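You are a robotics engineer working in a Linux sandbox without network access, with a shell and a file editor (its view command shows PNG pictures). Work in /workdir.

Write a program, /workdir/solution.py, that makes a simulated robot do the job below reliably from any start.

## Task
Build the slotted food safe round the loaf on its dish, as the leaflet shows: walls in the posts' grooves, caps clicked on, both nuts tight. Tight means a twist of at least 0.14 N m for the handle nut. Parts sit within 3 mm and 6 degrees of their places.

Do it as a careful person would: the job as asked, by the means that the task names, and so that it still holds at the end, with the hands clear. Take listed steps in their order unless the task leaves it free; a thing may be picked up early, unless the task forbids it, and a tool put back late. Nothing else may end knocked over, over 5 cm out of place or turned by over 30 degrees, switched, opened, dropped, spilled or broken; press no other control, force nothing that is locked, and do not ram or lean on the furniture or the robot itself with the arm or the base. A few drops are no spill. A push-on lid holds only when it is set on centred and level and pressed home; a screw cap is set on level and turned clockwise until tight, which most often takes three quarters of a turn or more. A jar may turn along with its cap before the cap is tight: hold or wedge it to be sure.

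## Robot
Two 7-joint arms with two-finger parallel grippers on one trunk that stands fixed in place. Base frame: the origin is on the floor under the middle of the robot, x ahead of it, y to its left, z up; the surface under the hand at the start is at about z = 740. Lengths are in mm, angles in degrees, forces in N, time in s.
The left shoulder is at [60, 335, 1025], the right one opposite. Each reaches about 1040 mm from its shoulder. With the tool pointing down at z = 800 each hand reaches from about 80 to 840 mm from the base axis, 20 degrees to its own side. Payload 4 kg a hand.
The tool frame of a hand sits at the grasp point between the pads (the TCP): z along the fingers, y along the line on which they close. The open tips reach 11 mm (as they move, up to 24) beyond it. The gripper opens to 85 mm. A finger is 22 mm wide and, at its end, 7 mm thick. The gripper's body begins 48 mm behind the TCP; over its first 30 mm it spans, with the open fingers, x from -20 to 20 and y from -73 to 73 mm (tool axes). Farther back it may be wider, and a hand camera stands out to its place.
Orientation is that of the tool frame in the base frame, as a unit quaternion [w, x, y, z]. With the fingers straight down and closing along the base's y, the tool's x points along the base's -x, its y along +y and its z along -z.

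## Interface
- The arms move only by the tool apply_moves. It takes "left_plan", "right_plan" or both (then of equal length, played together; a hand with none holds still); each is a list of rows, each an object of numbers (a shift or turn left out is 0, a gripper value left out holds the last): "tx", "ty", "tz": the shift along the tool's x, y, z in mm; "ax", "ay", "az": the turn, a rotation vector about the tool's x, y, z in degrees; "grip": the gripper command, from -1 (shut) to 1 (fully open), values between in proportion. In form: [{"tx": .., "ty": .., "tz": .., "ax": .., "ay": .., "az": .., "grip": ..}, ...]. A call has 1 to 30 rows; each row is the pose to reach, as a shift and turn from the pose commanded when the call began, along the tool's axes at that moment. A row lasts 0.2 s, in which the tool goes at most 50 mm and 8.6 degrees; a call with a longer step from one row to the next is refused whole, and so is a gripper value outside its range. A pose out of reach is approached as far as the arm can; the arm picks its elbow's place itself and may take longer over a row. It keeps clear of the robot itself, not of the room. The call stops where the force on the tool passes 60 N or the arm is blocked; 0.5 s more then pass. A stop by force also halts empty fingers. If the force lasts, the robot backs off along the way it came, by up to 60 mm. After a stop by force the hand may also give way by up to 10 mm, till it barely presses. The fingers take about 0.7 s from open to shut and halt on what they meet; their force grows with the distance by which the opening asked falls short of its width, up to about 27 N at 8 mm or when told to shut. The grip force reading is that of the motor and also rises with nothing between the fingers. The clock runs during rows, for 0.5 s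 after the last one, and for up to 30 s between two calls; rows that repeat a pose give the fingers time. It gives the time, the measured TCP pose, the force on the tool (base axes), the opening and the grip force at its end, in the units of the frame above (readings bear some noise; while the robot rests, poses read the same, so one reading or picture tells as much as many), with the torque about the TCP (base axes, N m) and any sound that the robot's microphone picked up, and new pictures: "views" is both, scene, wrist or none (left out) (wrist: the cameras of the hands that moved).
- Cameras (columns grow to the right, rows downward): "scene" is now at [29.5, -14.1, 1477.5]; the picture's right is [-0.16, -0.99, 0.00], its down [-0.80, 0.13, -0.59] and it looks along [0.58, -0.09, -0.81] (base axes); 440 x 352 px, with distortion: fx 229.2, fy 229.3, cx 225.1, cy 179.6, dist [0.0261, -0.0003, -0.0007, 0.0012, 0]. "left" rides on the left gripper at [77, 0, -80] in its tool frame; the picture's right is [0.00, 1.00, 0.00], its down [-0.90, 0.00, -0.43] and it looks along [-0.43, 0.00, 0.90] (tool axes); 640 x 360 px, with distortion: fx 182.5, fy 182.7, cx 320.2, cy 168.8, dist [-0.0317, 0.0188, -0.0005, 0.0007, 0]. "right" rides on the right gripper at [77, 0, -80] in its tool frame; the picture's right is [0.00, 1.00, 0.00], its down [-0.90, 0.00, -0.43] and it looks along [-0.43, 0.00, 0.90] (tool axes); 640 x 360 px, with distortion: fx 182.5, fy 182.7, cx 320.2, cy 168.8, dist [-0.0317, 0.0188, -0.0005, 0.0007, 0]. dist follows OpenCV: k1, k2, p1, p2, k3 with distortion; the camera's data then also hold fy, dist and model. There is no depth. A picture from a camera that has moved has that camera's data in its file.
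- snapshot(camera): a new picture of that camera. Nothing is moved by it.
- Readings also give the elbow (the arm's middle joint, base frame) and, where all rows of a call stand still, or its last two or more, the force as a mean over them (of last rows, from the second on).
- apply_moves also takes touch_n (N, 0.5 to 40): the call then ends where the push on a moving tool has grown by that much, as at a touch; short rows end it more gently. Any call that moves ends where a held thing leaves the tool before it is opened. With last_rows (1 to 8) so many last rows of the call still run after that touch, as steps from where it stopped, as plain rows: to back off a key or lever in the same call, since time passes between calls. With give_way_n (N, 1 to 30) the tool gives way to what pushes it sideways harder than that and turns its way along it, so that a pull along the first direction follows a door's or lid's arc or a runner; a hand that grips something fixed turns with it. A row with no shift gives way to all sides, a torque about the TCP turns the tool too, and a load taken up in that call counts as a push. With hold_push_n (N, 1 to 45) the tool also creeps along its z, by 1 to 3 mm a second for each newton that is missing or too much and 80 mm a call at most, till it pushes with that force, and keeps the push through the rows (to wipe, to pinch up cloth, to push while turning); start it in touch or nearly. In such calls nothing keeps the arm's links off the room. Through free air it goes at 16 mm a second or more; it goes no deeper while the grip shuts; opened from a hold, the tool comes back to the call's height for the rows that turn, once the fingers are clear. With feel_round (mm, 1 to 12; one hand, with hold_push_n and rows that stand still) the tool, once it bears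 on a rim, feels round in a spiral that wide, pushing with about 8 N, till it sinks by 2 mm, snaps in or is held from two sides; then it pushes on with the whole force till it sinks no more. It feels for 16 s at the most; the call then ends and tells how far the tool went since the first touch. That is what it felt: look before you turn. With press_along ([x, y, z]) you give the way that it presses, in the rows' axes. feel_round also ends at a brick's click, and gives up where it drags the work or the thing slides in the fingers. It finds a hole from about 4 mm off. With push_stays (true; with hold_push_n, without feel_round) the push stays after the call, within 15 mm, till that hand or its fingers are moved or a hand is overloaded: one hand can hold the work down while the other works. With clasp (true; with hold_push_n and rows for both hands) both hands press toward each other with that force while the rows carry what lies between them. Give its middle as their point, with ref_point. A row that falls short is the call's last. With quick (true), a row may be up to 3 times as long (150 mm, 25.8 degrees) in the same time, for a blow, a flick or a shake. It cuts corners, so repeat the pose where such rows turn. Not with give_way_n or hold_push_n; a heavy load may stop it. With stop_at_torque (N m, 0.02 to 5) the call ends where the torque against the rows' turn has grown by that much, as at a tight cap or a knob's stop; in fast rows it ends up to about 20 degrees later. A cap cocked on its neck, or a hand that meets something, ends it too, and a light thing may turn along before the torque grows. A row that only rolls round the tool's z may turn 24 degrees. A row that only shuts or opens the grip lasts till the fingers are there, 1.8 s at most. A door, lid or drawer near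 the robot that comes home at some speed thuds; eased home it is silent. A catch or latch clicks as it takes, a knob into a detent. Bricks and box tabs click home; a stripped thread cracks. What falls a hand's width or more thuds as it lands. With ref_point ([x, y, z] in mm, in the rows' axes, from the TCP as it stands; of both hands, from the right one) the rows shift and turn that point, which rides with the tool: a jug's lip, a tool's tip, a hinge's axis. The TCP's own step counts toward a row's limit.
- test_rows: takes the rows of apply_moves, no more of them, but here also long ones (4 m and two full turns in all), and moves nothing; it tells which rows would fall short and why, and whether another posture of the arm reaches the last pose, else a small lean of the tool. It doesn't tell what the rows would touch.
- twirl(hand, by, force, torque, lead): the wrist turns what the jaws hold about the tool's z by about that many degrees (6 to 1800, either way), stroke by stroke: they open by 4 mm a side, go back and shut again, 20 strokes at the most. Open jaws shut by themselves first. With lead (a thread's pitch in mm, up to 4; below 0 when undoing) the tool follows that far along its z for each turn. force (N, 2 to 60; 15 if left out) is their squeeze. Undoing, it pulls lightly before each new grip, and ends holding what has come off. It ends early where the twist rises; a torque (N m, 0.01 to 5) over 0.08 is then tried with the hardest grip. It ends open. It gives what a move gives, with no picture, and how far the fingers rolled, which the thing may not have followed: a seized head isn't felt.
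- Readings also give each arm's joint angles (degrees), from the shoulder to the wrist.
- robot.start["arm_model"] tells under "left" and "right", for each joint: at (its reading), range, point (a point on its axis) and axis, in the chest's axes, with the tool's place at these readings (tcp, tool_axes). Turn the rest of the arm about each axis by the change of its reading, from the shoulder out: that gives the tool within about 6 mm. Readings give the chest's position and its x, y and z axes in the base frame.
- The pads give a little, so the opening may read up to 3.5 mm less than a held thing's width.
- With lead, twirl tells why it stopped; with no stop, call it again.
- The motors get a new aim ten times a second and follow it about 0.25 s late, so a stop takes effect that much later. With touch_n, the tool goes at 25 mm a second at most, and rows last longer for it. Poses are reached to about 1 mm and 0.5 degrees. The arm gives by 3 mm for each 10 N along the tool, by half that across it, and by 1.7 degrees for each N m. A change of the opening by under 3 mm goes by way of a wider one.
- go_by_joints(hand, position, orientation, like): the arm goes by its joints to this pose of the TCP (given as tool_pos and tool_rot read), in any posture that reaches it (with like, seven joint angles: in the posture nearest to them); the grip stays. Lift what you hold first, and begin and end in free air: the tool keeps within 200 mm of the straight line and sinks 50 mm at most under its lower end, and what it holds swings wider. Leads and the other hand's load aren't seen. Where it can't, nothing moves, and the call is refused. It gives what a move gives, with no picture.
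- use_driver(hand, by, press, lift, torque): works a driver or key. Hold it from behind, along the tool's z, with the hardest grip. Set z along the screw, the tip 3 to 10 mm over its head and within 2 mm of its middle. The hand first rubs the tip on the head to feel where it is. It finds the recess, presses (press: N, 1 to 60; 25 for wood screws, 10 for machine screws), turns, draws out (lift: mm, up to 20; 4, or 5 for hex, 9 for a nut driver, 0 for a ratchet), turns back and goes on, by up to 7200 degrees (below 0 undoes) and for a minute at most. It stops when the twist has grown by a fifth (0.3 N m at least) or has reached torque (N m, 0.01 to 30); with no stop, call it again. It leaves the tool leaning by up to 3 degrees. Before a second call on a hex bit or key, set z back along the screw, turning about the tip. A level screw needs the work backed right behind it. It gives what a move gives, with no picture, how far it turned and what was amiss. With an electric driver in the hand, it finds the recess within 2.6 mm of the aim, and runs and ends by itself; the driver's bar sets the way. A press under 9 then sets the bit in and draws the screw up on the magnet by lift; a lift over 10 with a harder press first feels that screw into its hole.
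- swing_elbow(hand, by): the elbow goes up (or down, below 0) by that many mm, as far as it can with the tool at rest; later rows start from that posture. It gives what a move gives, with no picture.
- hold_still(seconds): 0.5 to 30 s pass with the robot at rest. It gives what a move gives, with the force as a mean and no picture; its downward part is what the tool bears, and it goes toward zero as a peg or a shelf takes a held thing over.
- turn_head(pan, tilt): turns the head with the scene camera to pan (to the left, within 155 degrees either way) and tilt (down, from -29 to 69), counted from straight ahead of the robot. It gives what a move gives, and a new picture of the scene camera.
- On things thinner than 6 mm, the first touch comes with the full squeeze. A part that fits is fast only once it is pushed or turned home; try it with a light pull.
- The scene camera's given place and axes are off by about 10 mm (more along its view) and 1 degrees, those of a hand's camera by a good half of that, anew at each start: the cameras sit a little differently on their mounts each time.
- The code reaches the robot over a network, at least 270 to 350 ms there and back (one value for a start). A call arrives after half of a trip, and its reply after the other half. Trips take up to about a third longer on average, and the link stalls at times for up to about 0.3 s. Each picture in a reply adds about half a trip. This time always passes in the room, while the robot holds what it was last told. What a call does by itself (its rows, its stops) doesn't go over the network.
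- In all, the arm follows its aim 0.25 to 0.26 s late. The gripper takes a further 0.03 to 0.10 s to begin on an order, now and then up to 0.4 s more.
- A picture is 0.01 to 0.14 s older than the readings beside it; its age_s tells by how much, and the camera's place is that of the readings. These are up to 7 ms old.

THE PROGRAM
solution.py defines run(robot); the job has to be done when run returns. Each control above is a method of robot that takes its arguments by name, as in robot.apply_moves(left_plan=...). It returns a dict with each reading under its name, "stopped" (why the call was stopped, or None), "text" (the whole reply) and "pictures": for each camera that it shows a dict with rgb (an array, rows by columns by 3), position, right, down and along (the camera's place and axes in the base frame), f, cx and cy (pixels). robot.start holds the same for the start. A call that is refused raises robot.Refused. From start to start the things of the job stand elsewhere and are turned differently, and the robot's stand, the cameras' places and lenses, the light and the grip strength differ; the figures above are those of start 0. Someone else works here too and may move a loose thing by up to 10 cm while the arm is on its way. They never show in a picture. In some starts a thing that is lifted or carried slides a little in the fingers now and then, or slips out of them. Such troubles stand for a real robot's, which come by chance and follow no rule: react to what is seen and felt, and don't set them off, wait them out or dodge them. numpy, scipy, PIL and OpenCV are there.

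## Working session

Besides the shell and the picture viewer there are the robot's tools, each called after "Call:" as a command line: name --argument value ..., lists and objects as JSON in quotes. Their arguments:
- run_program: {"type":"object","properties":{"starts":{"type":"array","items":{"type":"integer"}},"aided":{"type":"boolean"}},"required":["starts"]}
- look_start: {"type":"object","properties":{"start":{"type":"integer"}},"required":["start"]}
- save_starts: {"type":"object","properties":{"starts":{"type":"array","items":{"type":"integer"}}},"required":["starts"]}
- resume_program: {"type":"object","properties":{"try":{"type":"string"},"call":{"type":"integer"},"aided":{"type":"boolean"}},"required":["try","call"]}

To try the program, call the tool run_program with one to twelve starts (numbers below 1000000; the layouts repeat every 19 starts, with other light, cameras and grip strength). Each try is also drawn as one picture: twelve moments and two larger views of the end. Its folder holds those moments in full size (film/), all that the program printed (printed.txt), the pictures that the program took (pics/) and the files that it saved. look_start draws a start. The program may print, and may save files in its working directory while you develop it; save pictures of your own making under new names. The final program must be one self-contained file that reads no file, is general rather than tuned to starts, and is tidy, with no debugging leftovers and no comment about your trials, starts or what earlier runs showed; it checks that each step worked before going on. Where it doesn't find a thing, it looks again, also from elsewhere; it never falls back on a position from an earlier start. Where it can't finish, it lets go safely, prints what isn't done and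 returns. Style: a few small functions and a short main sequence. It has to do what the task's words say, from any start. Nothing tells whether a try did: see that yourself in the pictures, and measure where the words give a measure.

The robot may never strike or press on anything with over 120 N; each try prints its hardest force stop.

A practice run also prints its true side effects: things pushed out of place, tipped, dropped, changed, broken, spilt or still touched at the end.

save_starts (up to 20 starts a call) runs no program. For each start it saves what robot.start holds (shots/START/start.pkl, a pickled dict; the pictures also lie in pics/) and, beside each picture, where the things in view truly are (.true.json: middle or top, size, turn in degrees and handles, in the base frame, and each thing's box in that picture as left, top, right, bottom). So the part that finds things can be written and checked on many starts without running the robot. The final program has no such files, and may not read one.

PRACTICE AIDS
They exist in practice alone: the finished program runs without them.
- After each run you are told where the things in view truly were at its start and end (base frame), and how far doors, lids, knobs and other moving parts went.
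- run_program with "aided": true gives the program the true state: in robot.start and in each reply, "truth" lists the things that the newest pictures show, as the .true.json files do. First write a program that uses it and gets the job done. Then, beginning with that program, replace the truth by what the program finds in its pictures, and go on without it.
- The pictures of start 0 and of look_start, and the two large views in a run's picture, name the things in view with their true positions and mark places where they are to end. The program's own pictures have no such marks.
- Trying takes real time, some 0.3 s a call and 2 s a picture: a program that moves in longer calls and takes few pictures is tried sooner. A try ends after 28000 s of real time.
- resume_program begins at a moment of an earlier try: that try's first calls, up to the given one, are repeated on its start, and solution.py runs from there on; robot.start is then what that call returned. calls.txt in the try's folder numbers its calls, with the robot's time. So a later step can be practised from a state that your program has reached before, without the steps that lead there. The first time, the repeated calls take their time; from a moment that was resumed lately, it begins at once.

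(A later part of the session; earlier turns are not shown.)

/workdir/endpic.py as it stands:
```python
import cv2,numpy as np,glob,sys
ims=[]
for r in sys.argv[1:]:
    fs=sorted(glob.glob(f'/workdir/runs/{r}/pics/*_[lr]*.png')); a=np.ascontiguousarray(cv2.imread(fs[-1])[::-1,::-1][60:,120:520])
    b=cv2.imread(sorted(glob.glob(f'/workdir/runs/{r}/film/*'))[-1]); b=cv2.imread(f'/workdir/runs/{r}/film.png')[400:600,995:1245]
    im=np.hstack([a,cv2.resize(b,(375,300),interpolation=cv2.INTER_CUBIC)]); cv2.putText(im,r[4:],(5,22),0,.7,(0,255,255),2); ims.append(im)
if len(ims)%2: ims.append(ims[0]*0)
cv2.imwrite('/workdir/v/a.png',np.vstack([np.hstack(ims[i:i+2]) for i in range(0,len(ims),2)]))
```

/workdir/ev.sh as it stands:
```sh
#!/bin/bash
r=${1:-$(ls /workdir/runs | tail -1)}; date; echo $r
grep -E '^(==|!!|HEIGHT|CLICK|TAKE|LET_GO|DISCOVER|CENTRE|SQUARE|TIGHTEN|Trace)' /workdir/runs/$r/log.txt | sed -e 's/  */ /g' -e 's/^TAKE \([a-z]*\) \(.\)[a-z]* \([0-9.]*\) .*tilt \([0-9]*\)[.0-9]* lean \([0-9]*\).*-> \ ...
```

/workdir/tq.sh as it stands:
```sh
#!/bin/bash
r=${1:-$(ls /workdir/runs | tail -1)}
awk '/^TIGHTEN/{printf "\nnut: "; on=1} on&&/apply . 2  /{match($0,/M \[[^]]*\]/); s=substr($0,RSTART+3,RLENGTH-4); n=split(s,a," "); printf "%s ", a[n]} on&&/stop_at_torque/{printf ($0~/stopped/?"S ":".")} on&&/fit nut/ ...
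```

Call:
run_program --starts '[160,173,158,156,157,189,155,161,152,153,159,169]'

```text
start 160: the program ran to its end; ended at 1208 s after 461 calls; force stops 0; side effects: none; picture: runs/042_start160/film.png
truly, at the start (base frame, mm): cake dish middle [397.0, -250.0, 758.0], turned -11.0 degrees; carrot cake loaf middle [409.0, -454.0, 770.0], turned -154.0 degrees; corner post middle [387.0, 80.0, 792.0], turned -90.0 degrees; corner post middle [387.0, 22.0, 792.0], turned 180.0 degrees; corner post middle [387.0, -36.0, 792.0], turned 90.0 degrees; corner post middle [387.0, -94.0, 792.0], turned 0.0 degrees; slotted wall middle [369.0, 320.0, 792.0], turned -90.0 degrees; slotted wall middle [414.0, 320.0, 792.0], turned -90.0 degrees; slotted wall middle [459.0, 320.0, 792.0], turned -90.0 degrees; slotted wall middle [504.0, 320.0, 792.0], turned -90.0 degrees; slotted roof middle [587.0, -255.0, 761.0], turned -87.0 degrees; bow handle middle [588.0, 307.0, 776.0], turned 71.0 degrees; rod cap middle [566.0, 201.0, 758.0], turned -40.0 degrees; rod cap middle [719.0, 394.0, 748.0], turned -146.0 degrees; rod cap middle [650.0, 97.0, 758.0], turned 34.0 degrees; rod cap middle [764.0, 222.0, 748.0], turned -62.0 degrees
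truly, at the end (base frame, mm): cake dish middle [570.0, -20.0, 770.0], turned 92.0 degrees; carrot cake loaf middle [571.0, -20.0, 786.0], turned -88.0 degrees; corner post middle [493.0, 53.0, 804.0], turned -87.0 degrees; corner post middle [499.0, -96.0, 804.0], turned 2.0 degrees; slotted wall middle [646.0, -16.0, 804.0], turned -88.0 degrees; slotted wall middle [495.0, -21.0, 804.0], turned -88.0 degrees; slotted roof middle [571.0, -19.0, 858.0], turned -88.0 degrees; bow handle middle [572.0, -19.0, 877.0], turned 92.0 degrees; rod cap middle [493.0, 53.0, 859.0], turned -52.0 degrees; rod cap middle [499.0, -97.0, 859.0], turned -143.0 degrees; rod cap middle [643.0, 59.0, 859.0], turned 53.0 degrees; rod cap middle [649.0, -91.0, 859.0], turned 34.0 degrees; handle nut middle [569.0, 43.0, 863.0], turned -107.0 degrees; handle nut middle [573.0, -81.0, 863.0], turned -130.0 degrees
Trouble: the wall slipped out of the fingers
Trouble: the fingers missed the cap
Trouble: the cap is not where it was seen
The safe is built, and both nuts are tight.

start 173: the program ran to its end; ended at 1308 s after 493 calls; force stops 0; side effects: none; picture: runs/042_start173/film.png
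truly, at the start (base frame, mm): cake dish middle [407.0, -234.0, 758.0], turned -105.0 degrees; carrot cake loaf middle [374.0, -435.0, 770.0], turned -122.0 degrees; corner post middle [387.0, 30.0, 792.0], turned -90.0 degrees; corner post middle [387.0, -28.0, 792.0], turned -180.0 degrees; corner post middle [387.0, -86.0, 792.0], turned 90.0 degrees; corner post middle [387.0, -144.0, 792.0], turned 0.0 degrees; slotted wall middle [369.0, 270.0, 792.0], turned -90.0 degrees; slotted wall middle [414.0, 270.0, 792.0], turned -90.0 degrees; slotted wall middle [459.0, 270.0, 792.0], turned -90.0 degrees; slotted wall middle [504.0, 270.0, 792.0], turned -90.0 degrees; slotted roof middle [598.0, -415.0, 761.0], turned -161.0 degrees; bow handle middle [549.0, 166.0, 776.0], turned 174.0 degrees; rod cap middle [730.0, 280.0, 748.0], turned -87.0 degrees; rod cap middle [714.0, 355.0, 748.0], turned -95.0 degrees; rod cap middle [739.0, 199.0, 748.0], turned -65.0 degrees; rod cap middle [435.0, 27.0, 758.0], turned -179.0 degrees
truly, at the end (base frame, mm): cake dish middle [572.0, -65.0, 770.0], turned -91.0 degrees; carrot cake loaf middle [572.0, -66.0, 786.0], turned -91.0 degrees; corner post middle [498.0, 11.0, 804.0], turned -91.0 degrees; corner post middle [645.0, -143.0, 804.0], turned 89.0 degrees; corner post middle [495.0, -139.0, 804.0], turned 0.0 degrees; slotted wall middle [646.0, -68.0, 804.0], turned -91.0 degrees; slotted wall middle [570.0, -141.0, 804.0], turned 179.0 degrees; slotted wall middle [497.0, -64.0, 804.0], turned -91.0 degrees; slotted wall middle [573.0, 9.0, 804.0], turned -1.0 degrees; slotted roof middle [572.0, -66.0, 858.0], turned -92.0 degrees; bow handle middle [571.0, -67.0, 877.0], turned -91.0 degrees; rod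 cap middle [648.0, 7.0, 859.0], turned -96.0 degrees; rod cap middle [495.0, -139.0, 859.0], turned 8.0 degrees; rod cap middle [498.0, 11.0, 859.0], turned -96.0 degrees; rod cap middle [645.0, -143.0, 859.0], turned 151.0 degrees; handle nut middle [573.0, -4.0, 863.0], turned -40.0 degrees
Trouble: the wall slipped out of the fingers
Trouble: the right hand did not get through: None
The safe is built, and both nuts are tight.

start 158: the program ran to its end; ended at 1242 s after 465 calls; force stops 0; side effects: none; picture: runs/042_start158/film.png
truly, at the start (base frame, mm): cake dish middle [397.0, -270.0, 758.0], turned -86.0 degrees; carrot cake loaf middle [480.0, -486.0, 770.0], turned 47.0 degrees; corner post middle [387.0, 30.0, 792.0], turned -90.0 degrees; corner post middle [387.0, -28.0, 792.0], turned -180.0 degrees; corner post middle [387.0, -86.0, 792.0], turned 90.0 degrees; corner post middle [387.0, -144.0, 792.0], turned 0.0 degrees; slotted wall middle [369.0, 270.0, 792.0], turned -90.0 degrees; slotted wall middle [414.0, 270.0, 792.0], turned -90.0 degrees; slotted wall middle [459.0, 270.0, 792.0], turned -90.0 degrees; slotted wall middle [504.0, 270.0, 792.0], turned -90.0 degrees; slotted roof middle [587.0, -305.0, 761.0], turned -87.0 degrees; bow handle middle [542.0, 69.0, 776.0], turned -9.0 degrees; rod cap middle [721.0, 374.0, 748.0], turned 81.0 degrees; rod cap middle [721.0, 198.0, 748.0], turned 130.0 degrees; rod cap middle [477.0, 402.0, 748.0], turned 154.0 degrees; rod cap middle [358.0, 73.0, 758.0], turned -35.0 degrees
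truly, at the end (base frame, mm): cake dish middle [575.0, -67.0, 770.0], turned -89.0 degrees; carrot cake loaf middle [575.0, -68.0, 786.0], turned -90.0 degrees; corner post middle [499.0, 7.0, 804.0], turned -89.0 degrees; corner post middle [501.0, -143.0, 804.0], turned 0.0 degrees; slotted wall middle [651.0, -66.0, 804.0], turned -89.0 degrees; slotted wall middle [500.0, -69.0, 804.0], turned -89.0 degrees; slotted roof middle [575.0, -67.0, 858.0], turned -90.0 degrees; bow handle middle [575.0, -68.0, 877.0], turned 90.0 degrees; rod cap middle [499.0, 7.0, 859.0], turned 67.0 degrees; rod cap middle [500.0, -143.0, 859.0], turned 131.0 degrees; rod cap middle [649.0, 8.0, 859.0], turned -102.0 degrees; rod cap middle [650.0, -142.0, 859.0], turned -35.0 degrees; handle nut middle [575.0, -5.0, 863.0], turned 173.0 degrees; handle nut middle [575.0, -129.0, 863.0], turned 78.0 degrees
Trouble: the fingers missed the cap
Trouble: the cap is not where it was seen
The safe is built, and both nuts are tight.

start 156: the program ran to its end; ended at 1079 s after 402 calls; force stops 0; side effects: none; picture: runs/042_start156/film.png
truly, at the start (base frame, mm): cake dish middle [288.0, -183.0, 758.0], turned -175.0 degrees; carrot cake loaf middle [266.0, -334.0, 770.0], turned -10.0 degrees; corner post middle [287.0, 80.0, 792.0], turned -90.0 degrees; corner post middle [287.0, 22.0, 792.0], turned -180.0 degrees; corner post middle [287.0, -36.0, 792.0], turned 90.0 degrees; corner post middle [287.0, -94.0, 792.0], turned 0.0 degrees; slotted wall middle [269.0, 320.0, 792.0], turned -90.0 degrees; slotted wall middle [314.0, 320.0, 792.0], turned -90.0 degrees; slotted wall middle [359.0, 320.0, 792.0], turned -90.0 degrees; slotted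 wall middle [404.0, 320.0, 792.0], turned -90.0 degrees; slotted roof middle [487.0, -255.0, 761.0], turned -87.0 degrees; bow handle middle [596.0, 452.0, 772.0], turned 28.0 degrees; rod cap middle [486.0, 162.0, 758.0], turned 115.0 degrees; rod cap middle [440.0, 304.0, 758.0], turned -49.0 degrees; rod cap middle [442.0, 151.0, 758.0], turned 20.0 degrees; rod cap middle [345.0, 13.0, 758.0], turned -127.0 degrees
truly, at the end (base frame, mm): cake dish middle [471.0, -21.0, 770.0], turned -90.0 degrees; carrot cake loaf middle [471.0, -21.0, 786.0], turned 89.0 degrees; corner post middle [396.0, 55.0, 804.0], turned -89.0 degrees; corner post middle [396.0, -95.0, 804.0], turned 0.0 degrees; slotted wall middle [546.0, -20.0, 804.0], turned -90.0 degrees; slotted wall middle [396.0, -20.0, 804.0], turned -90.0 degrees; slotted roof middle [471.0, -20.0, 858.0], turned -91.0 degrees; bow handle middle [471.0, -21.0, 877.0], turned 89.0 degrees; rod cap middle [396.0, -95.0, 859.0], turned 116.0 degrees; rod cap middle [546.0, 55.0, 859.0], turned -34.0 degrees; rod cap middle [546.0, -95.0, 859.0], turned 51.0 degrees; rod cap middle [396.0, 55.0, 859.0], turned -66.0 degrees; handle nut middle [472.0, 42.0, 863.0], turned -88.0 degrees; handle nut middle [470.0, -82.0, 863.0], turned 136.0 degrees
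The safe is built, and both nuts are tight.

start 157: the program ran to its end; ended at 1353 s after 502 calls; force stops 0; side effects: none; picture: runs/042_start157/film.png
truly, at the start (base frame, mm): cake dish middle [354.0, -451.0, 758.0], turned 90.0 degrees; carrot cake loaf middle [327.0, -599.0, 770.0], turned 33.0 degrees; corner post middle [337.0, -70.0, 792.0], turned -90.0 degrees; corner post middle [337.0, -128.0, 792.0], turned -180.0 degrees; corner post middle [337.0, -186.0, 792.0], turned 90.0 degrees; corner post middle [337.0, -244.0, 792.0], turned 0.0 degrees; slotted wall middle [319.0, 170.0, 792.0], turned -90.0 degrees; slotted wall middle [364.0, 170.0, 792.0], turned -90.0 degrees; slotted wall middle [409.0, 170.0, 792.0], turned -90.0 degrees; slotted wall middle [454.0, 170.0, 792.0], turned -90.0 degrees; slotted roof middle [537.0, -405.0, 761.0], turned -87.0 degrees; bow handle middle [558.0, 171.0, 776.0], turned -99.0 degrees; rod cap middle [542.0, -12.0, 758.0], turned -62.0 degrees; rod cap middle [447.0, -19.0, 758.0], turned 104.0 degrees; rod cap middle [695.0, 169.0, 748.0], turned -107.0 degrees; rod cap middle [514.0, 254.0, 758.0], turned -1.0 degrees
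truly, at the end (base frame, mm): carrot cake loaf middle [522.0, -169.0, 786.0], turned 91.0 degrees; corner post middle [448.0, -243.0, 804.0], turned 0.0 degrees; corner post middle [446.0, -93.0, 804.0], turned -89.0 degrees; corner post middle [599.0, -242.0, 804.0], turned 89.0 degrees; slotted wall middle [598.0, -167.0, 804.0], turned -89.0 degrees; slotted wall middle [448.0, -169.0, 804.0], turned -89.0 degrees; slotted roof middle [522.0, -167.0, 858.0], turned -90.0 degrees; bow handle middle [523.0, -168.0, 877.0], turned -90.0 degrees; rod cap middle [598.0, -241.0, 859.0], turned -61.0 degrees; rod cap middle [448.0, -244.0, 859.0], turned 105.0 degrees; handle nut middle [523.0, -229.0, 863.0], turned -107.0 degrees; handle nut middle [522.0, -105.0, 863.0], turned -65.0 degrees
Trouble: the post slipped out of the fingers
Trouble: the nut slipped out of the fingers
The safe is built, and both nuts are tight.

start 189: the program ran to its end; ended at 1056 s after 390 calls; force stops 0; side effects: none; picture: runs/042_start189/film.png
truly, at the start (base frame, mm): cake dish middle [297.0, -290.0, 758.0], turned -70.0 degrees; carrot cake loaf middle [245.0, -439.0, 770.0], turned -99.0 degrees; corner post middle [287.0, -20.0, 792.0], turned -90.0 degrees; corner post middle [287.0, -78.0, 792.0], turned -180.0 degrees; corner post middle [287.0, -136.0, 792.0], turned 90.0 degrees; corner post middle [287.0, -194.0, 792.0], turned 0.0 degrees; slotted wall middle [269.0, 220.0, 792.0], turned -90.0 degrees; slotted wall middle [314.0, 220.0, 792.0], turned -90.0 degrees; slotted wall middle [359.0, 220.0, 792.0], turned -90.0 degrees; slotted wall middle [404.0, 220.0, 792.0], turned -90.0 degrees; slotted roof middle [487.0, -355.0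, 761.0], turned -87.0 degrees; bow handle middle [493.0, 150.0, 776.0], turned -65.0 degrees; rod cap middle [561.0, 49.0, 758.0], turned -80.0 degrees; rod cap middle [472.0, -4.0, 758.0], turned -42.0 degrees; rod cap middle [299.0, 70.0, 758.0], turned -136.0 degrees; rod cap middle [257.0, 97.0, 758.0], turned -103.0 degrees
truly, at the end (base frame, mm): cake dish middle [473.0, -118.0, 770.0], turned -90.0 degrees; carrot cake loaf middle [473.0, -118.0, 786.0], turned 90.0 degrees; corner post middle [397.0, -43.0, 804.0], turned -90.0 degrees; corner post middle [547.0, -43.0, 804.0], turned 180.0 degrees; corner post middle [547.0, -194.0, 804.0], turned 90.0 degrees; corner post middle [397.0, -194.0, 804.0], turned 0.0 degrees; slotted wall middle [473.0, -193.0, 804.0], turned -180.0 degrees; slotted wall middle [547.0, -118.0, 804.0], turned -90.0 degrees; slotted wall middle [473.0, -43.0, 804.0], turned -180.0 degrees; slotted wall middle [397.0, -118.0, 804.0], turned 90.0 degrees; slotted roof middle [473.0, -119.0, 858.0], turned -90.0 degrees; bow handle middle [472.0, -119.0, 877.0], turned -90.0 degrees; rod cap middle [547.0, -194.0, 859.0], turned -81.0 degrees; rod cap middle [397.0, -194.0, 859.0], turned -42.0 degrees; rod cap middle [547.0, -44.0, 859.0], turned -135.0 degrees; rod cap middle [397.0, -44.0, 859.0], turned -103.0 degrees
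The safe is built, and both nuts are tight.

start 155: the program ran to its end; ended at 1159 s after 438 calls; force stops 0; side effects: none; picture: runs/042_start155/film.png
truly, at the start (base frame, mm): cake dish middle [315.0, -296.0, 758.0], turned -173.0 degrees; carrot cake loaf middle [377.0, -519.0, 768.0], turned -170.0 degrees; corner post middle [337.0, 30.0, 792.0], turned -90.0 degrees; corner post middle [337.0, -28.0, 792.0], turned -180.0 degrees; corner post middle [337.0, -86.0, 792.0], turned 90.0 degrees; corner post middle [337.0, -144.0, 792.0], turned 0.0 degrees; slotted wall middle [319.0, 270.0, 792.0], turned -90.0 degrees; slotted wall middle [364.0, 270.0, 792.0], turned -90.0 degrees; slotted wall middle [409.0, 270.0, 792.0], turned -90.0 degrees; slotted wall middle [454.0, 270.0, 792.0], turned -90.0 degrees; slotted roof middle [537.0, -305.0, 761.0], turned -87.0 degrees; bow handle middle [499.0, 366.0, 773.0], turned -85.0 degrees; rod cap middle [632.0, 180.0, 758.0], turned 2.0 degrees; rod cap middle [561.0, 245.0, 758.0], turned 5.0 degrees; rod cap middle [414.0, 46.0, 758.0], turned 152.0 degrees; rod cap middle [349.0, 96.0, 758.0], turned -135.0 degrees
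truly, at the end (base frame, mm): carrot cake loaf middle [527.0, -67.0, 786.0], turned -91.0 degrees; corner post middle [452.0, 9.0, 804.0], turned -91.0 degrees; corner post middle [450.0, -141.0, 804.0], turned 0.0 degrees; corner post middle [603.0, 7.0, 804.0], turned 180.0 degrees; slotted wall middle [602.0, -68.0, 804.0], turned -91.0 degrees; slotted wall middle [527.0, 9.0, 804.0], turned -1.0 degrees; slotted wall middle [450.0, -65.0, 804.0], turned -91.0 degrees; slotted roof middle [526.0, -67.0, 858.0], turned -91.0 degrees; bow handle middle [527.0, -67.0, 877.0], turned -91.0 degrees; rod cap middle [452.0, 9.0, 859.0], turned 47.0 degrees; rod cap middle [602.0, 7.0, 859.0], turned -11.0 degrees; handle nut middle [525.0, -129.0, 863.0], turned 91.0 degrees; handle nut middle [528.0, -5.0, 863.0], turned -134.0 degrees
Trouble: the cap is not where it was seen
The safe is built, and both nuts are tight.

start 161: the program ran to its end; ended at 1247 s after 462 calls; force stops 0; side effects: none; picture: runs/042_start161/film.png
truly, at the start (base frame, mm): cake dish middle [295.0, -225.0, 758.0], turned -163.0 degrees; carrot cake loaf middle [305.0, -486.0, 770.0], turned 168.0 degrees; corner post middle [287.0, 30.0, 792.0], turned -90.0 degrees; corner post middle [287.0, -28.0, 792.0], turned -180.0 degrees; corner post middle [287.0, -86.0, 792.0], turned 90.0 degrees; corner post middle [287.0, -144.0, 792.0], turned 0.0 degrees; slotted wall middle [269.0, 270.0, 792.0], turned -90.0 degrees; slotted wall middle [314.0, 270.0, 792.0], turned -90.0 degrees; slotted wall middle [359.0, 270.0, 792.0], turned -90.0 degrees; slotted wall middle [404.0, 270.0, 792.0], turned -90.0 degrees; slotted roof middle [490.0, -354.0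, 761.0], turned 108.0 degrees; bow handle middle [484.0, 52.0, 776.0], turned 176.0 degrees; rod cap middle [521.0, 341.0, 758.0], turned 71.0 degrees; rod cap middle [442.0, 267.0, 758.0], turned -153.0 degrees; rod cap middle [304.0, 79.0, 758.0], turned 45.0 degrees; rod cap middle [649.0, 276.0, 748.0], turned 106.0 degrees
truly, at the end (base frame, mm): cake dish middle [472.0, -66.0, 770.0], turned -91.0 degrees; carrot cake loaf middle [473.0, -65.0, 786.0], turned -91.0 degrees; corner post middle [400.0, 11.0, 804.0], turned -91.0 degrees; corner post middle [546.0, -142.0, 804.0], turned 89.0 degrees; corner post middle [396.0, -139.0, 804.0], turned -1.0 degrees; slotted wall middle [475.0, 10.0, 804.0], turned 179.0 degrees; slotted wall middle [471.0, -141.0, 804.0], turned 179.0 degrees; slotted wall middle [548.0, -67.0, 804.0], turned -91.0 degrees; slotted wall middle [398.0, -65.0, 804.0], turned 89.0 degrees; slotted roof middle [472.0, -65.0, 858.0], turned 88.0 degrees; bow handle middle [472.0, -66.0, 877.0], turned 89.0 degrees; rod cap middle [396.0, -139.0, 859.0], turned 70.0 degrees; rod cap middle [546.0, -142.0, 859.0], turned -33.0 degrees; rod cap middle [549.0, 8.0, 859.0], turned 28.0 degrees; rod cap middle [399.0, 11.0, 859.0], turned 104.0 degrees; handle nut middle [471.0, -127.0, 863.0], turned -58.0 degrees
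Trouble: the wall slipped out of the fingers
Trouble: the wall slipped out of the fingers
The safe is built, and both nuts are tight.

start 152: the program ran to its end; ended at 1104 s after 430 calls; force stops 0; side effects: none; picture: runs/042_start152/film.png
truly, at the start (base frame, mm): cake dish middle [427.0, -325.0, 758.0], turned 8.0 degrees; carrot cake loaf middle [422.0, -490.0, 770.0], turned -82.0 degrees; corner post middle [437.0, -70.0, 792.0], turned -90.0 degrees; corner post middle [437.0, -128.0, 792.0], turned -180.0 degrees; corner post middle [437.0, -186.0, 792.0], turned 90.0 degrees; corner post middle [437.0, -244.0, 792.0], turned 0.0 degrees; slotted wall middle [419.0, 170.0, 792.0], turned -90.0 degrees; slotted wall middle [464.0, 170.0, 792.0], turned -90.0 degrees; slotted wall middle [509.0, 170.0, 792.0], turned -90.0 degrees; slotted wall middle [554.0, 170.0, 792.0], turned -90.0 degrees; slotted roof middle [637.0, -405.0, 761.0], turned -87.0 degrees; bow handle middle [626.0, 277.0, 773.0], turned 49.0 degrees; rod cap middle [596.0, -39.0, 758.0], turned 55.0 degrees; rod cap middle [482.0, 57.0, 758.0], turned 16.0 degrees; rod cap middle [591.0, 174.0, 758.0], turned 60.0 degrees; rod cap middle [710.0, -36.0, 758.0], turned 142.0 degrees
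truly, at the end (base frame, mm): cake dish middle [622.0, -169.0, 770.0], turned -91.0 degrees; carrot cake loaf middle [621.0, -168.0, 786.0], turned -91.0 degrees; corner post middle [546.0, -93.0, 804.0], turned -91.0 degrees; corner post middle [544.0, -243.0, 804.0], turned -1.0 degrees; corner post middle [696.0, -95.0, 804.0], turned 179.0 degrees; slotted wall middle [621.0, -94.0, 804.0], turned 179.0 degrees; slotted wall middle [545.0, -168.0, 804.0], turned -91.0 degrees; slotted roof middle [621.0, -169.0, 858.0], turned -91.0 degrees; bow handle middle [621.0, -169.0, 877.0], turned 89.0 degrees; rod cap middle [695.0, -245.0, 859.0], turned -141.0 degrees; rod cap middle [545.0, -243.0, 859.0], turned 15.0 degrees; rod cap middle [546.0, -93.0, 859.0], turned 73.0 degrees; rod cap middle [696.0, -95.0, 859.0], turned -159.0 degrees; handle nut middle [620.0, -231.0, 863.0], turned 79.0 degrees; handle nut middle [622.0, -107.0, 863.0], turned 77.0 degrees
Trouble: the fingers missed the dish
Trouble: the dish is not where it was seen
The safe is built, and both nuts are tight.

start 153: the program ran to its end; ended at 708 s after 275 calls; force stops 0; side effects: none; picture: runs/042_start153/film.png
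truly, at the start (base frame, mm): cake dish middle [337.0, -253.0, 758.0], turned 154.0 degrees; carrot cake loaf middle [283.0, -446.0, 770.0], turned -83.0 degrees; corner post middle [337.0, 30.0, 792.0], turned -90.0 degrees; corner post middle [337.0, -28.0, 792.0], turned -180.0 degrees; corner post middle [337.0, -86.0, 792.0], turned 90.0 degrees; corner post middle [337.0, -144.0, 792.0], turned 0.0 degrees; slotted wall middle [319.0, 270.0, 792.0], turned -90.0 degrees; slotted wall middle [364.0, 270.0, 792.0], turned -90.0 degrees; slotted wall middle [409.0, 270.0, 792.0], turned -90.0 degrees; slotted wall middle [454.0, 270.0, 792.0], turned -90.0 degrees; slotted roof middle [537.0, -305.0, 761.0], turned -87.0 degrees; bow handle middle [633.0, 372.0, 773.0], turned -178.0 degrees; rod cap middle [488.0, 144.0, 758.0], turned 169.0 degrees; rod cap middle [617.0, 53.0, 758.0], turned 158.0 degrees; rod cap middle [692.0, 319.0, 748.0], turned 68.0 degrees; rod cap middle [421.0, 387.0, 748.0], turned 170.0 degrees
truly, at the end (base frame, mm): cake dish middle [521.0, -68.0, 770.0], turned 90.0 degrees; carrot cake loaf middle [522.0, -69.0, 786.0], turned 89.0 degrees; corner post middle [446.0, 6.0, 804.0], turned -91.0 degrees; corner post middle [596.0, -145.0, 804.0], turned 89.0 degrees; corner post middle [445.0, -143.0, 804.0], turned 4.0 degrees; corner post middle [597.0, 5.0, 804.0], turned 180.0 degrees; slotted wall middle [537.0, 119.0, 760.0], turned 20.0 degrees; slotted wall middle [520.0, -144.0, 804.0], turned 179.0 degrees; slotted wall middle [521.0, 6.0, 804.0], turned 0.0 degrees; slotted wall middle [445.0, -69.0, 804.0], turned -90.0 degrees; slotted roof middle [537.0, -305.0, 761.0], turned -87.0 degrees; bow handle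 middle [633.0, 372.0, 773.0], turned -178.0 degrees; rod cap middle [489.0, 146.0, 758.0], turned 168.0 degrees; rod cap middle [692.0, 319.0, 748.0], turned 68.0 degrees; rod cap middle [421.0, 387.0, 748.0], turned 170.0 degrees; handle nut middle [738.0, 265.0, 746.0], turned 97.0 degrees
Trouble: the wall slipped out of the fingers
Trouble: the wall slipped out of the fingers
Trouble: no hand gets at the wall
Trouble: no hand gets at the wall
Trouble: no hand gets at the wall
Trouble: no hand gets at the wall
Not done: wall, roof, cap, handle, nut (no hand gets at the wall)

start 159: the program ran to its end; ended at 1058 s after 379 calls; force stops 0; side effects: none; picture: runs/042_start159/film.png
truly, at the start (base frame, mm): cake dish middle [271.0, -331.0, 758.0], turned 47.0 degrees; carrot cake loaf middle [305.0, -475.0, 770.0], turned 36.0 degrees; corner post middle [287.0, 30.0, 792.0], turned -90.0 degrees; corner post middle [287.0, -28.0, 792.0], turned 180.0 degrees; corner post middle [287.0, -86.0, 792.0], turned 90.0 degrees; corner post middle [287.0, -144.0, 792.0], turned 0.0 degrees; slotted wall middle [269.0, 270.0, 792.0], turned -90.0 degrees; slotted wall middle [314.0, 270.0, 792.0], turned -90.0 degrees; slotted wall middle [359.0, 270.0, 792.0], turned -90.0 degrees; slotted wall middle [404.0, 270.0, 792.0], turned -90.0 degrees; slotted roof middle [487.0, -305.0, 761.0], turned -87.0 degrees; bow handle middle [564.0, 348.0, 776.0], turned -53.0 degrees; rod cap middle [468.0, 261.0, 758.0], turned 179.0 degrees; rod cap middle [426.0, 354.0, 758.0], turned 13.0 degrees; rod cap middle [397.0, 177.0, 758.0], turned 81.0 degrees; rod cap middle [435.0, 226.0, 758.0], turned -174.0 degrees
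truly, at the end (base frame, mm): cake dish middle [475.0, -71.0, 770.0], turned 90.0 degrees; carrot cake loaf middle [474.0, -69.0, 786.0], turned 89.0 degrees; corner post middle [550.0, 5.0, 804.0], turned 178.0 degrees; corner post middle [399.0, 7.0, 804.0], turned -91.0 degrees; corner post middle [548.0, -145.0, 804.0], turned 89.0 degrees; corner post middle [398.0, -144.0, 804.0], turned -1.0 degrees; slotted wall middle [549.0, -71.0, 804.0], turned -90.0 degrees; slotted wall middle [473.0, -145.0, 804.0], turned 179.0 degrees; slotted wall middle [474.0, 6.0, 804.0], turned 180.0 degrees; slotted wall middle [399.0, -68.0, 804.0], turned -90.0 degrees; slotted roof middle [474.0, -69.0, 858.0], turned -91.0 degrees; bow handle middle [474.0, -70.0, 877.0], turned -91.0 degrees; rod cap middle [549.0, 5.0, 859.0], turned -153.0 degrees; rod cap middle [399.0, 6.0, 859.0], turned -2.0 degrees; rod cap middle [548.0, -145.0, 859.0], turned 81.0 degrees; rod cap middle [398.0, -144.0, 859.0], turned 95.0 degrees
The safe is built, and both nuts are tight.

start 169: the program ran to its end; ended at 1071 s after 408 calls; force stops 0; side effects: none; picture: runs/042_start169/film.png
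truly, at the start (base frame, mm): cake dish middle [329.0, -189.0, 758.0], turned -50.0 degrees; carrot cake loaf middle [371.0, -417.0, 770.0], turned 84.0 degrees; corner post middle [337.0, 80.0, 792.0], turned -90.0 degrees; corner post middle [337.0, 22.0, 792.0], turned -180.0 degrees; corner post middle [337.0, -36.0, 792.0], turned 90.0 degrees; corner post middle [337.0, -94.0, 792.0], turned 0.0 degrees; slotted wall middle [319.0, 320.0, 792.0], turned -90.0 degrees; slotted wall middle [364.0, 320.0, 792.0], turned -90.0 degrees; slotted wall middle [409.0, 320.0, 792.0], turned -90.0 degrees; slotted wall middle [454.0, 320.0, 792.0], turned -90.0 degrees; slotted roof middle [537.0, -255.0, 761.0], turned -87.0 degrees; bow handle middle [390.0, 57.0, 776.0], turned 90.0 degrees; rod cap middle [442.0, 223.0, 758.0], turned 16.0 degrees; rod cap middle [520.0, 104.0, 758.0], turned -49.0 degrees; rod cap middle [643.0, 442.0, 748.0], turned -82.0 degrees; rod cap middle [583.0, 333.0, 758.0], turned 176.0 degrees
truly, at the end (base frame, mm): cake dish middle [522.0, -19.0, 770.0], turned -90.0 degrees; carrot cake loaf middle [521.0, -20.0, 786.0], turned -91.0 degrees; corner post middle [446.0, 56.0, 804.0], turned -90.0 degrees; corner post middle [595.0, -96.0, 804.0], turned 90.0 degrees; corner post middle [445.0, -94.0, 804.0], turned 0.0 degrees; slotted wall middle [595.0, -20.0, 804.0], turned 90.0 degrees; slotted wall middle [446.0, -19.0, 804.0], turned -90.0 degrees; slotted wall middle [520.0, -96.0, 804.0], turned 180.0 degrees; slotted wall middle [521.0, 55.0, 804.0], turned 0.0 degrees; slotted roof middle [521.0, -19.0, 858.0], turned -91.0 degrees; bow handle middle [521.0, -20.0, 877.0], turned 89.0 degrees; rod cap middle [595.0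, -95.0, 859.0], turned 16.0 degrees; rod cap middle [447.0, 56.0, 859.0], turned -64.0 degrees; rod cap middle [445.0, -94.0, 859.0], turned -83.0 degrees; rod cap middle [597.0, 55.0, 859.0], turned 161.0 degrees; handle nut middle [520.0, -81.0, 863.0], turned 123.0 degrees
The safe is built, and both nuts are tight.
```

```bash
cd /workdir; ./ev.sh 042_start153; echo; python3 endpic.py 042_start{160,173,158,156,157,189,155,161,152,153,159,169}; for s in 160 173 158 156 157 189 155 161 152 159 169; do ./tq.sh 042_start$s | tail -4 | cut -c1-200; done
```

```text
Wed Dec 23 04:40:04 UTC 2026
042_start153
dish l c0.49 t0 l0>0  h0.28 #44 w200
 loaf r c1.94 t0 l30>30  h-0.17 #66 w283
 CENTRE [-0. 0. 16. 0. 0. 0.] #70 w296
 post r c0.20 t0 l0>0  h-0.95 #85 w367
 post r c0.44 t0 l10>10  h0.60 #100 w436
 post r c0.44 t0 l10>10  h-0.62 #118 w520
 post r c0.58 t0 l10>10  h0.68 #135 w585
 wall l c0.05 t2 l2>0  h1.02 #153 w663
 wall l c0.32 t2 l2>0  h0.86 #168 w724
 wall r c0.21 t2 l10>10  !! TROUBLE in take the wall slipped out of the fingers LET_GO DISCOVER wall 3 cpu 5 [319.9 270.2 792. ] tilt 4.90 yaw 90.02 wall l c0.50 t2 l20>20  h2.70 #207 w877
 wall l c0.50 t6 l20>20  !! TROUBLE in put the wall slipped out of the fingers LET_GO DISCOVER wall 3 cpu 4 [536.7 118.8 760.1] tilt 78.47 yaw 19.61 !! TROUBLE in bring no hand gets at the wall LET_GO !! TROUBLE in bring no hand gets at the wall LET_GO !! TROUBLE in bring no hand gets at the wall LET_GO !! TROUBLE in bring no hand gets at the wall LET_GO #275 w1153
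 

nut: at [568.5  42.2 862.5] ..........S 0.06 0.12 0.12 0.23 0.27 0.01 at [568.6  41.8 856.3] 
nut: at [572.7 -81.8 862.6] ..........S 0.14 0.2 0.21 0.24 0.02 at [573.1 -81.6 856.9] 

nut: at [572.5  -4.6 861.9] .........S 0.06 0.09 0.05 0.14 0.09 0.04 -0.02 0.11 0.21 0.2 0.31 -0.02 at [573.8  -4.  855.8] 
nut: at [ 570.2 -128.7  862.2] ..........S 0.12 0.14 0.19 0.23 0.32 0.01 at [ 570.  -128.5  856.2] 

nut: at [ 575.7 -130.8  862.8] .........S 0.07 0.07 0.07 0.04 0. 0.09 0.14 0.15 0.17 0.19 0.24 0.29 -0.01 at [ 575.7 -130.   856.7] 
nut: at [575.3  -6.3 862.6] .........S 0.16 0.2 0.26 0.3 0. at [574.7  -6.1 856.4] 

nut: at [470.8  42.2 862.8] .........S 0.16 0.2 0.28 0.27 -0.04 at [471.6  42.1 856.6] 
nut: at [470.9 -81.5 862.7] ..........S 0.16 0.18 0.23 0.3 0. at [470.3 -81.6 856.6] 

nut: at [ 523.9 -231.3  862.2] .........S 0.09 0.04 0.07 0.09 0.13 0.19 0.21 0.23 -0.01 at [ 522.8 -230.2  856.4] 
nut: at [ 521.7 -106.   862.4] .........S 0.09 0.19 0.2 0.19 0.3 0.35 0.01 at [ 521.6 -105.3  856.6] 

nut: at [473.  -56.  862.1] .........S 0.21 0.21 -0.01 at [472.6 -56.  855.9] 
nut: at [ 471.7 -180.5  862.6] .........S 0.11 0.16 0.26 0.29 0.03 at [ 472.2 -180.3  856.6] 

nut: at [527.1  -5.8 862.7] ..........S 0.13 0.16 0.19 0.16 0.16 0.15 0.1 0.06 0.02 0.01 -0.05 0.2 0.2 0.32 0.27 0. at [527.9  -5.6 856.3] 
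nut: at [ 525.3 -129.3  862.8] .........S 0.12 0.1 0.15 0.18 0.08 0.08 0.11 0.04 -0.01 -0.03 0.18 0.16 0.23 0.34 0. at [ 525.1 -129.3  857. ] 

nut: at [ 471.4 -128.3  861.7] .........S 0.18 0.21 0.26 0.02 at [ 472.3 -128.   856.1] 
nut: at [474.2  -3.9 861.4] .........S 0.16 0.2 0.27 0.34 0.01 at [474.5  -3.3 856.2] 

nut: at [ 621.2 -108.   862.6] .........S 0.11 0.13 0.2 0.25 0.31 0.01 at [ 621.4 -107.8  856.3] 
nut: at [ 619.5 -231.3  862.7] .........S 0.15 0.25 0.25 0.02 at [ 620.3 -231.   856.9] 

nut: at [474.7  -8.3 862.2] .........S 0.14 0.21 0.26 0. at [474.9  -8.2 856.1] 
nut: at [ 473.1 -131.8  862.7] ..........S 0.09 0.1 0.17 0.16 0.16 0.11 0.09 -0.05 0.18 0.22 0.28 0.03 at [ 473.1 -131.5  856.4] 

nut: at [520.3 -83.  862.8] .........S 0.13 0.14 0.22 0.23 0.03 at [520.4 -82.4 857.1] 
nut: at [521.5  41.6 862.5] .........S 0.07 0.08 0.18 0.07 0.08 -0.07 0.18 0.21 0.23 -0.03 at [521.3  42.1 856.5] 
```

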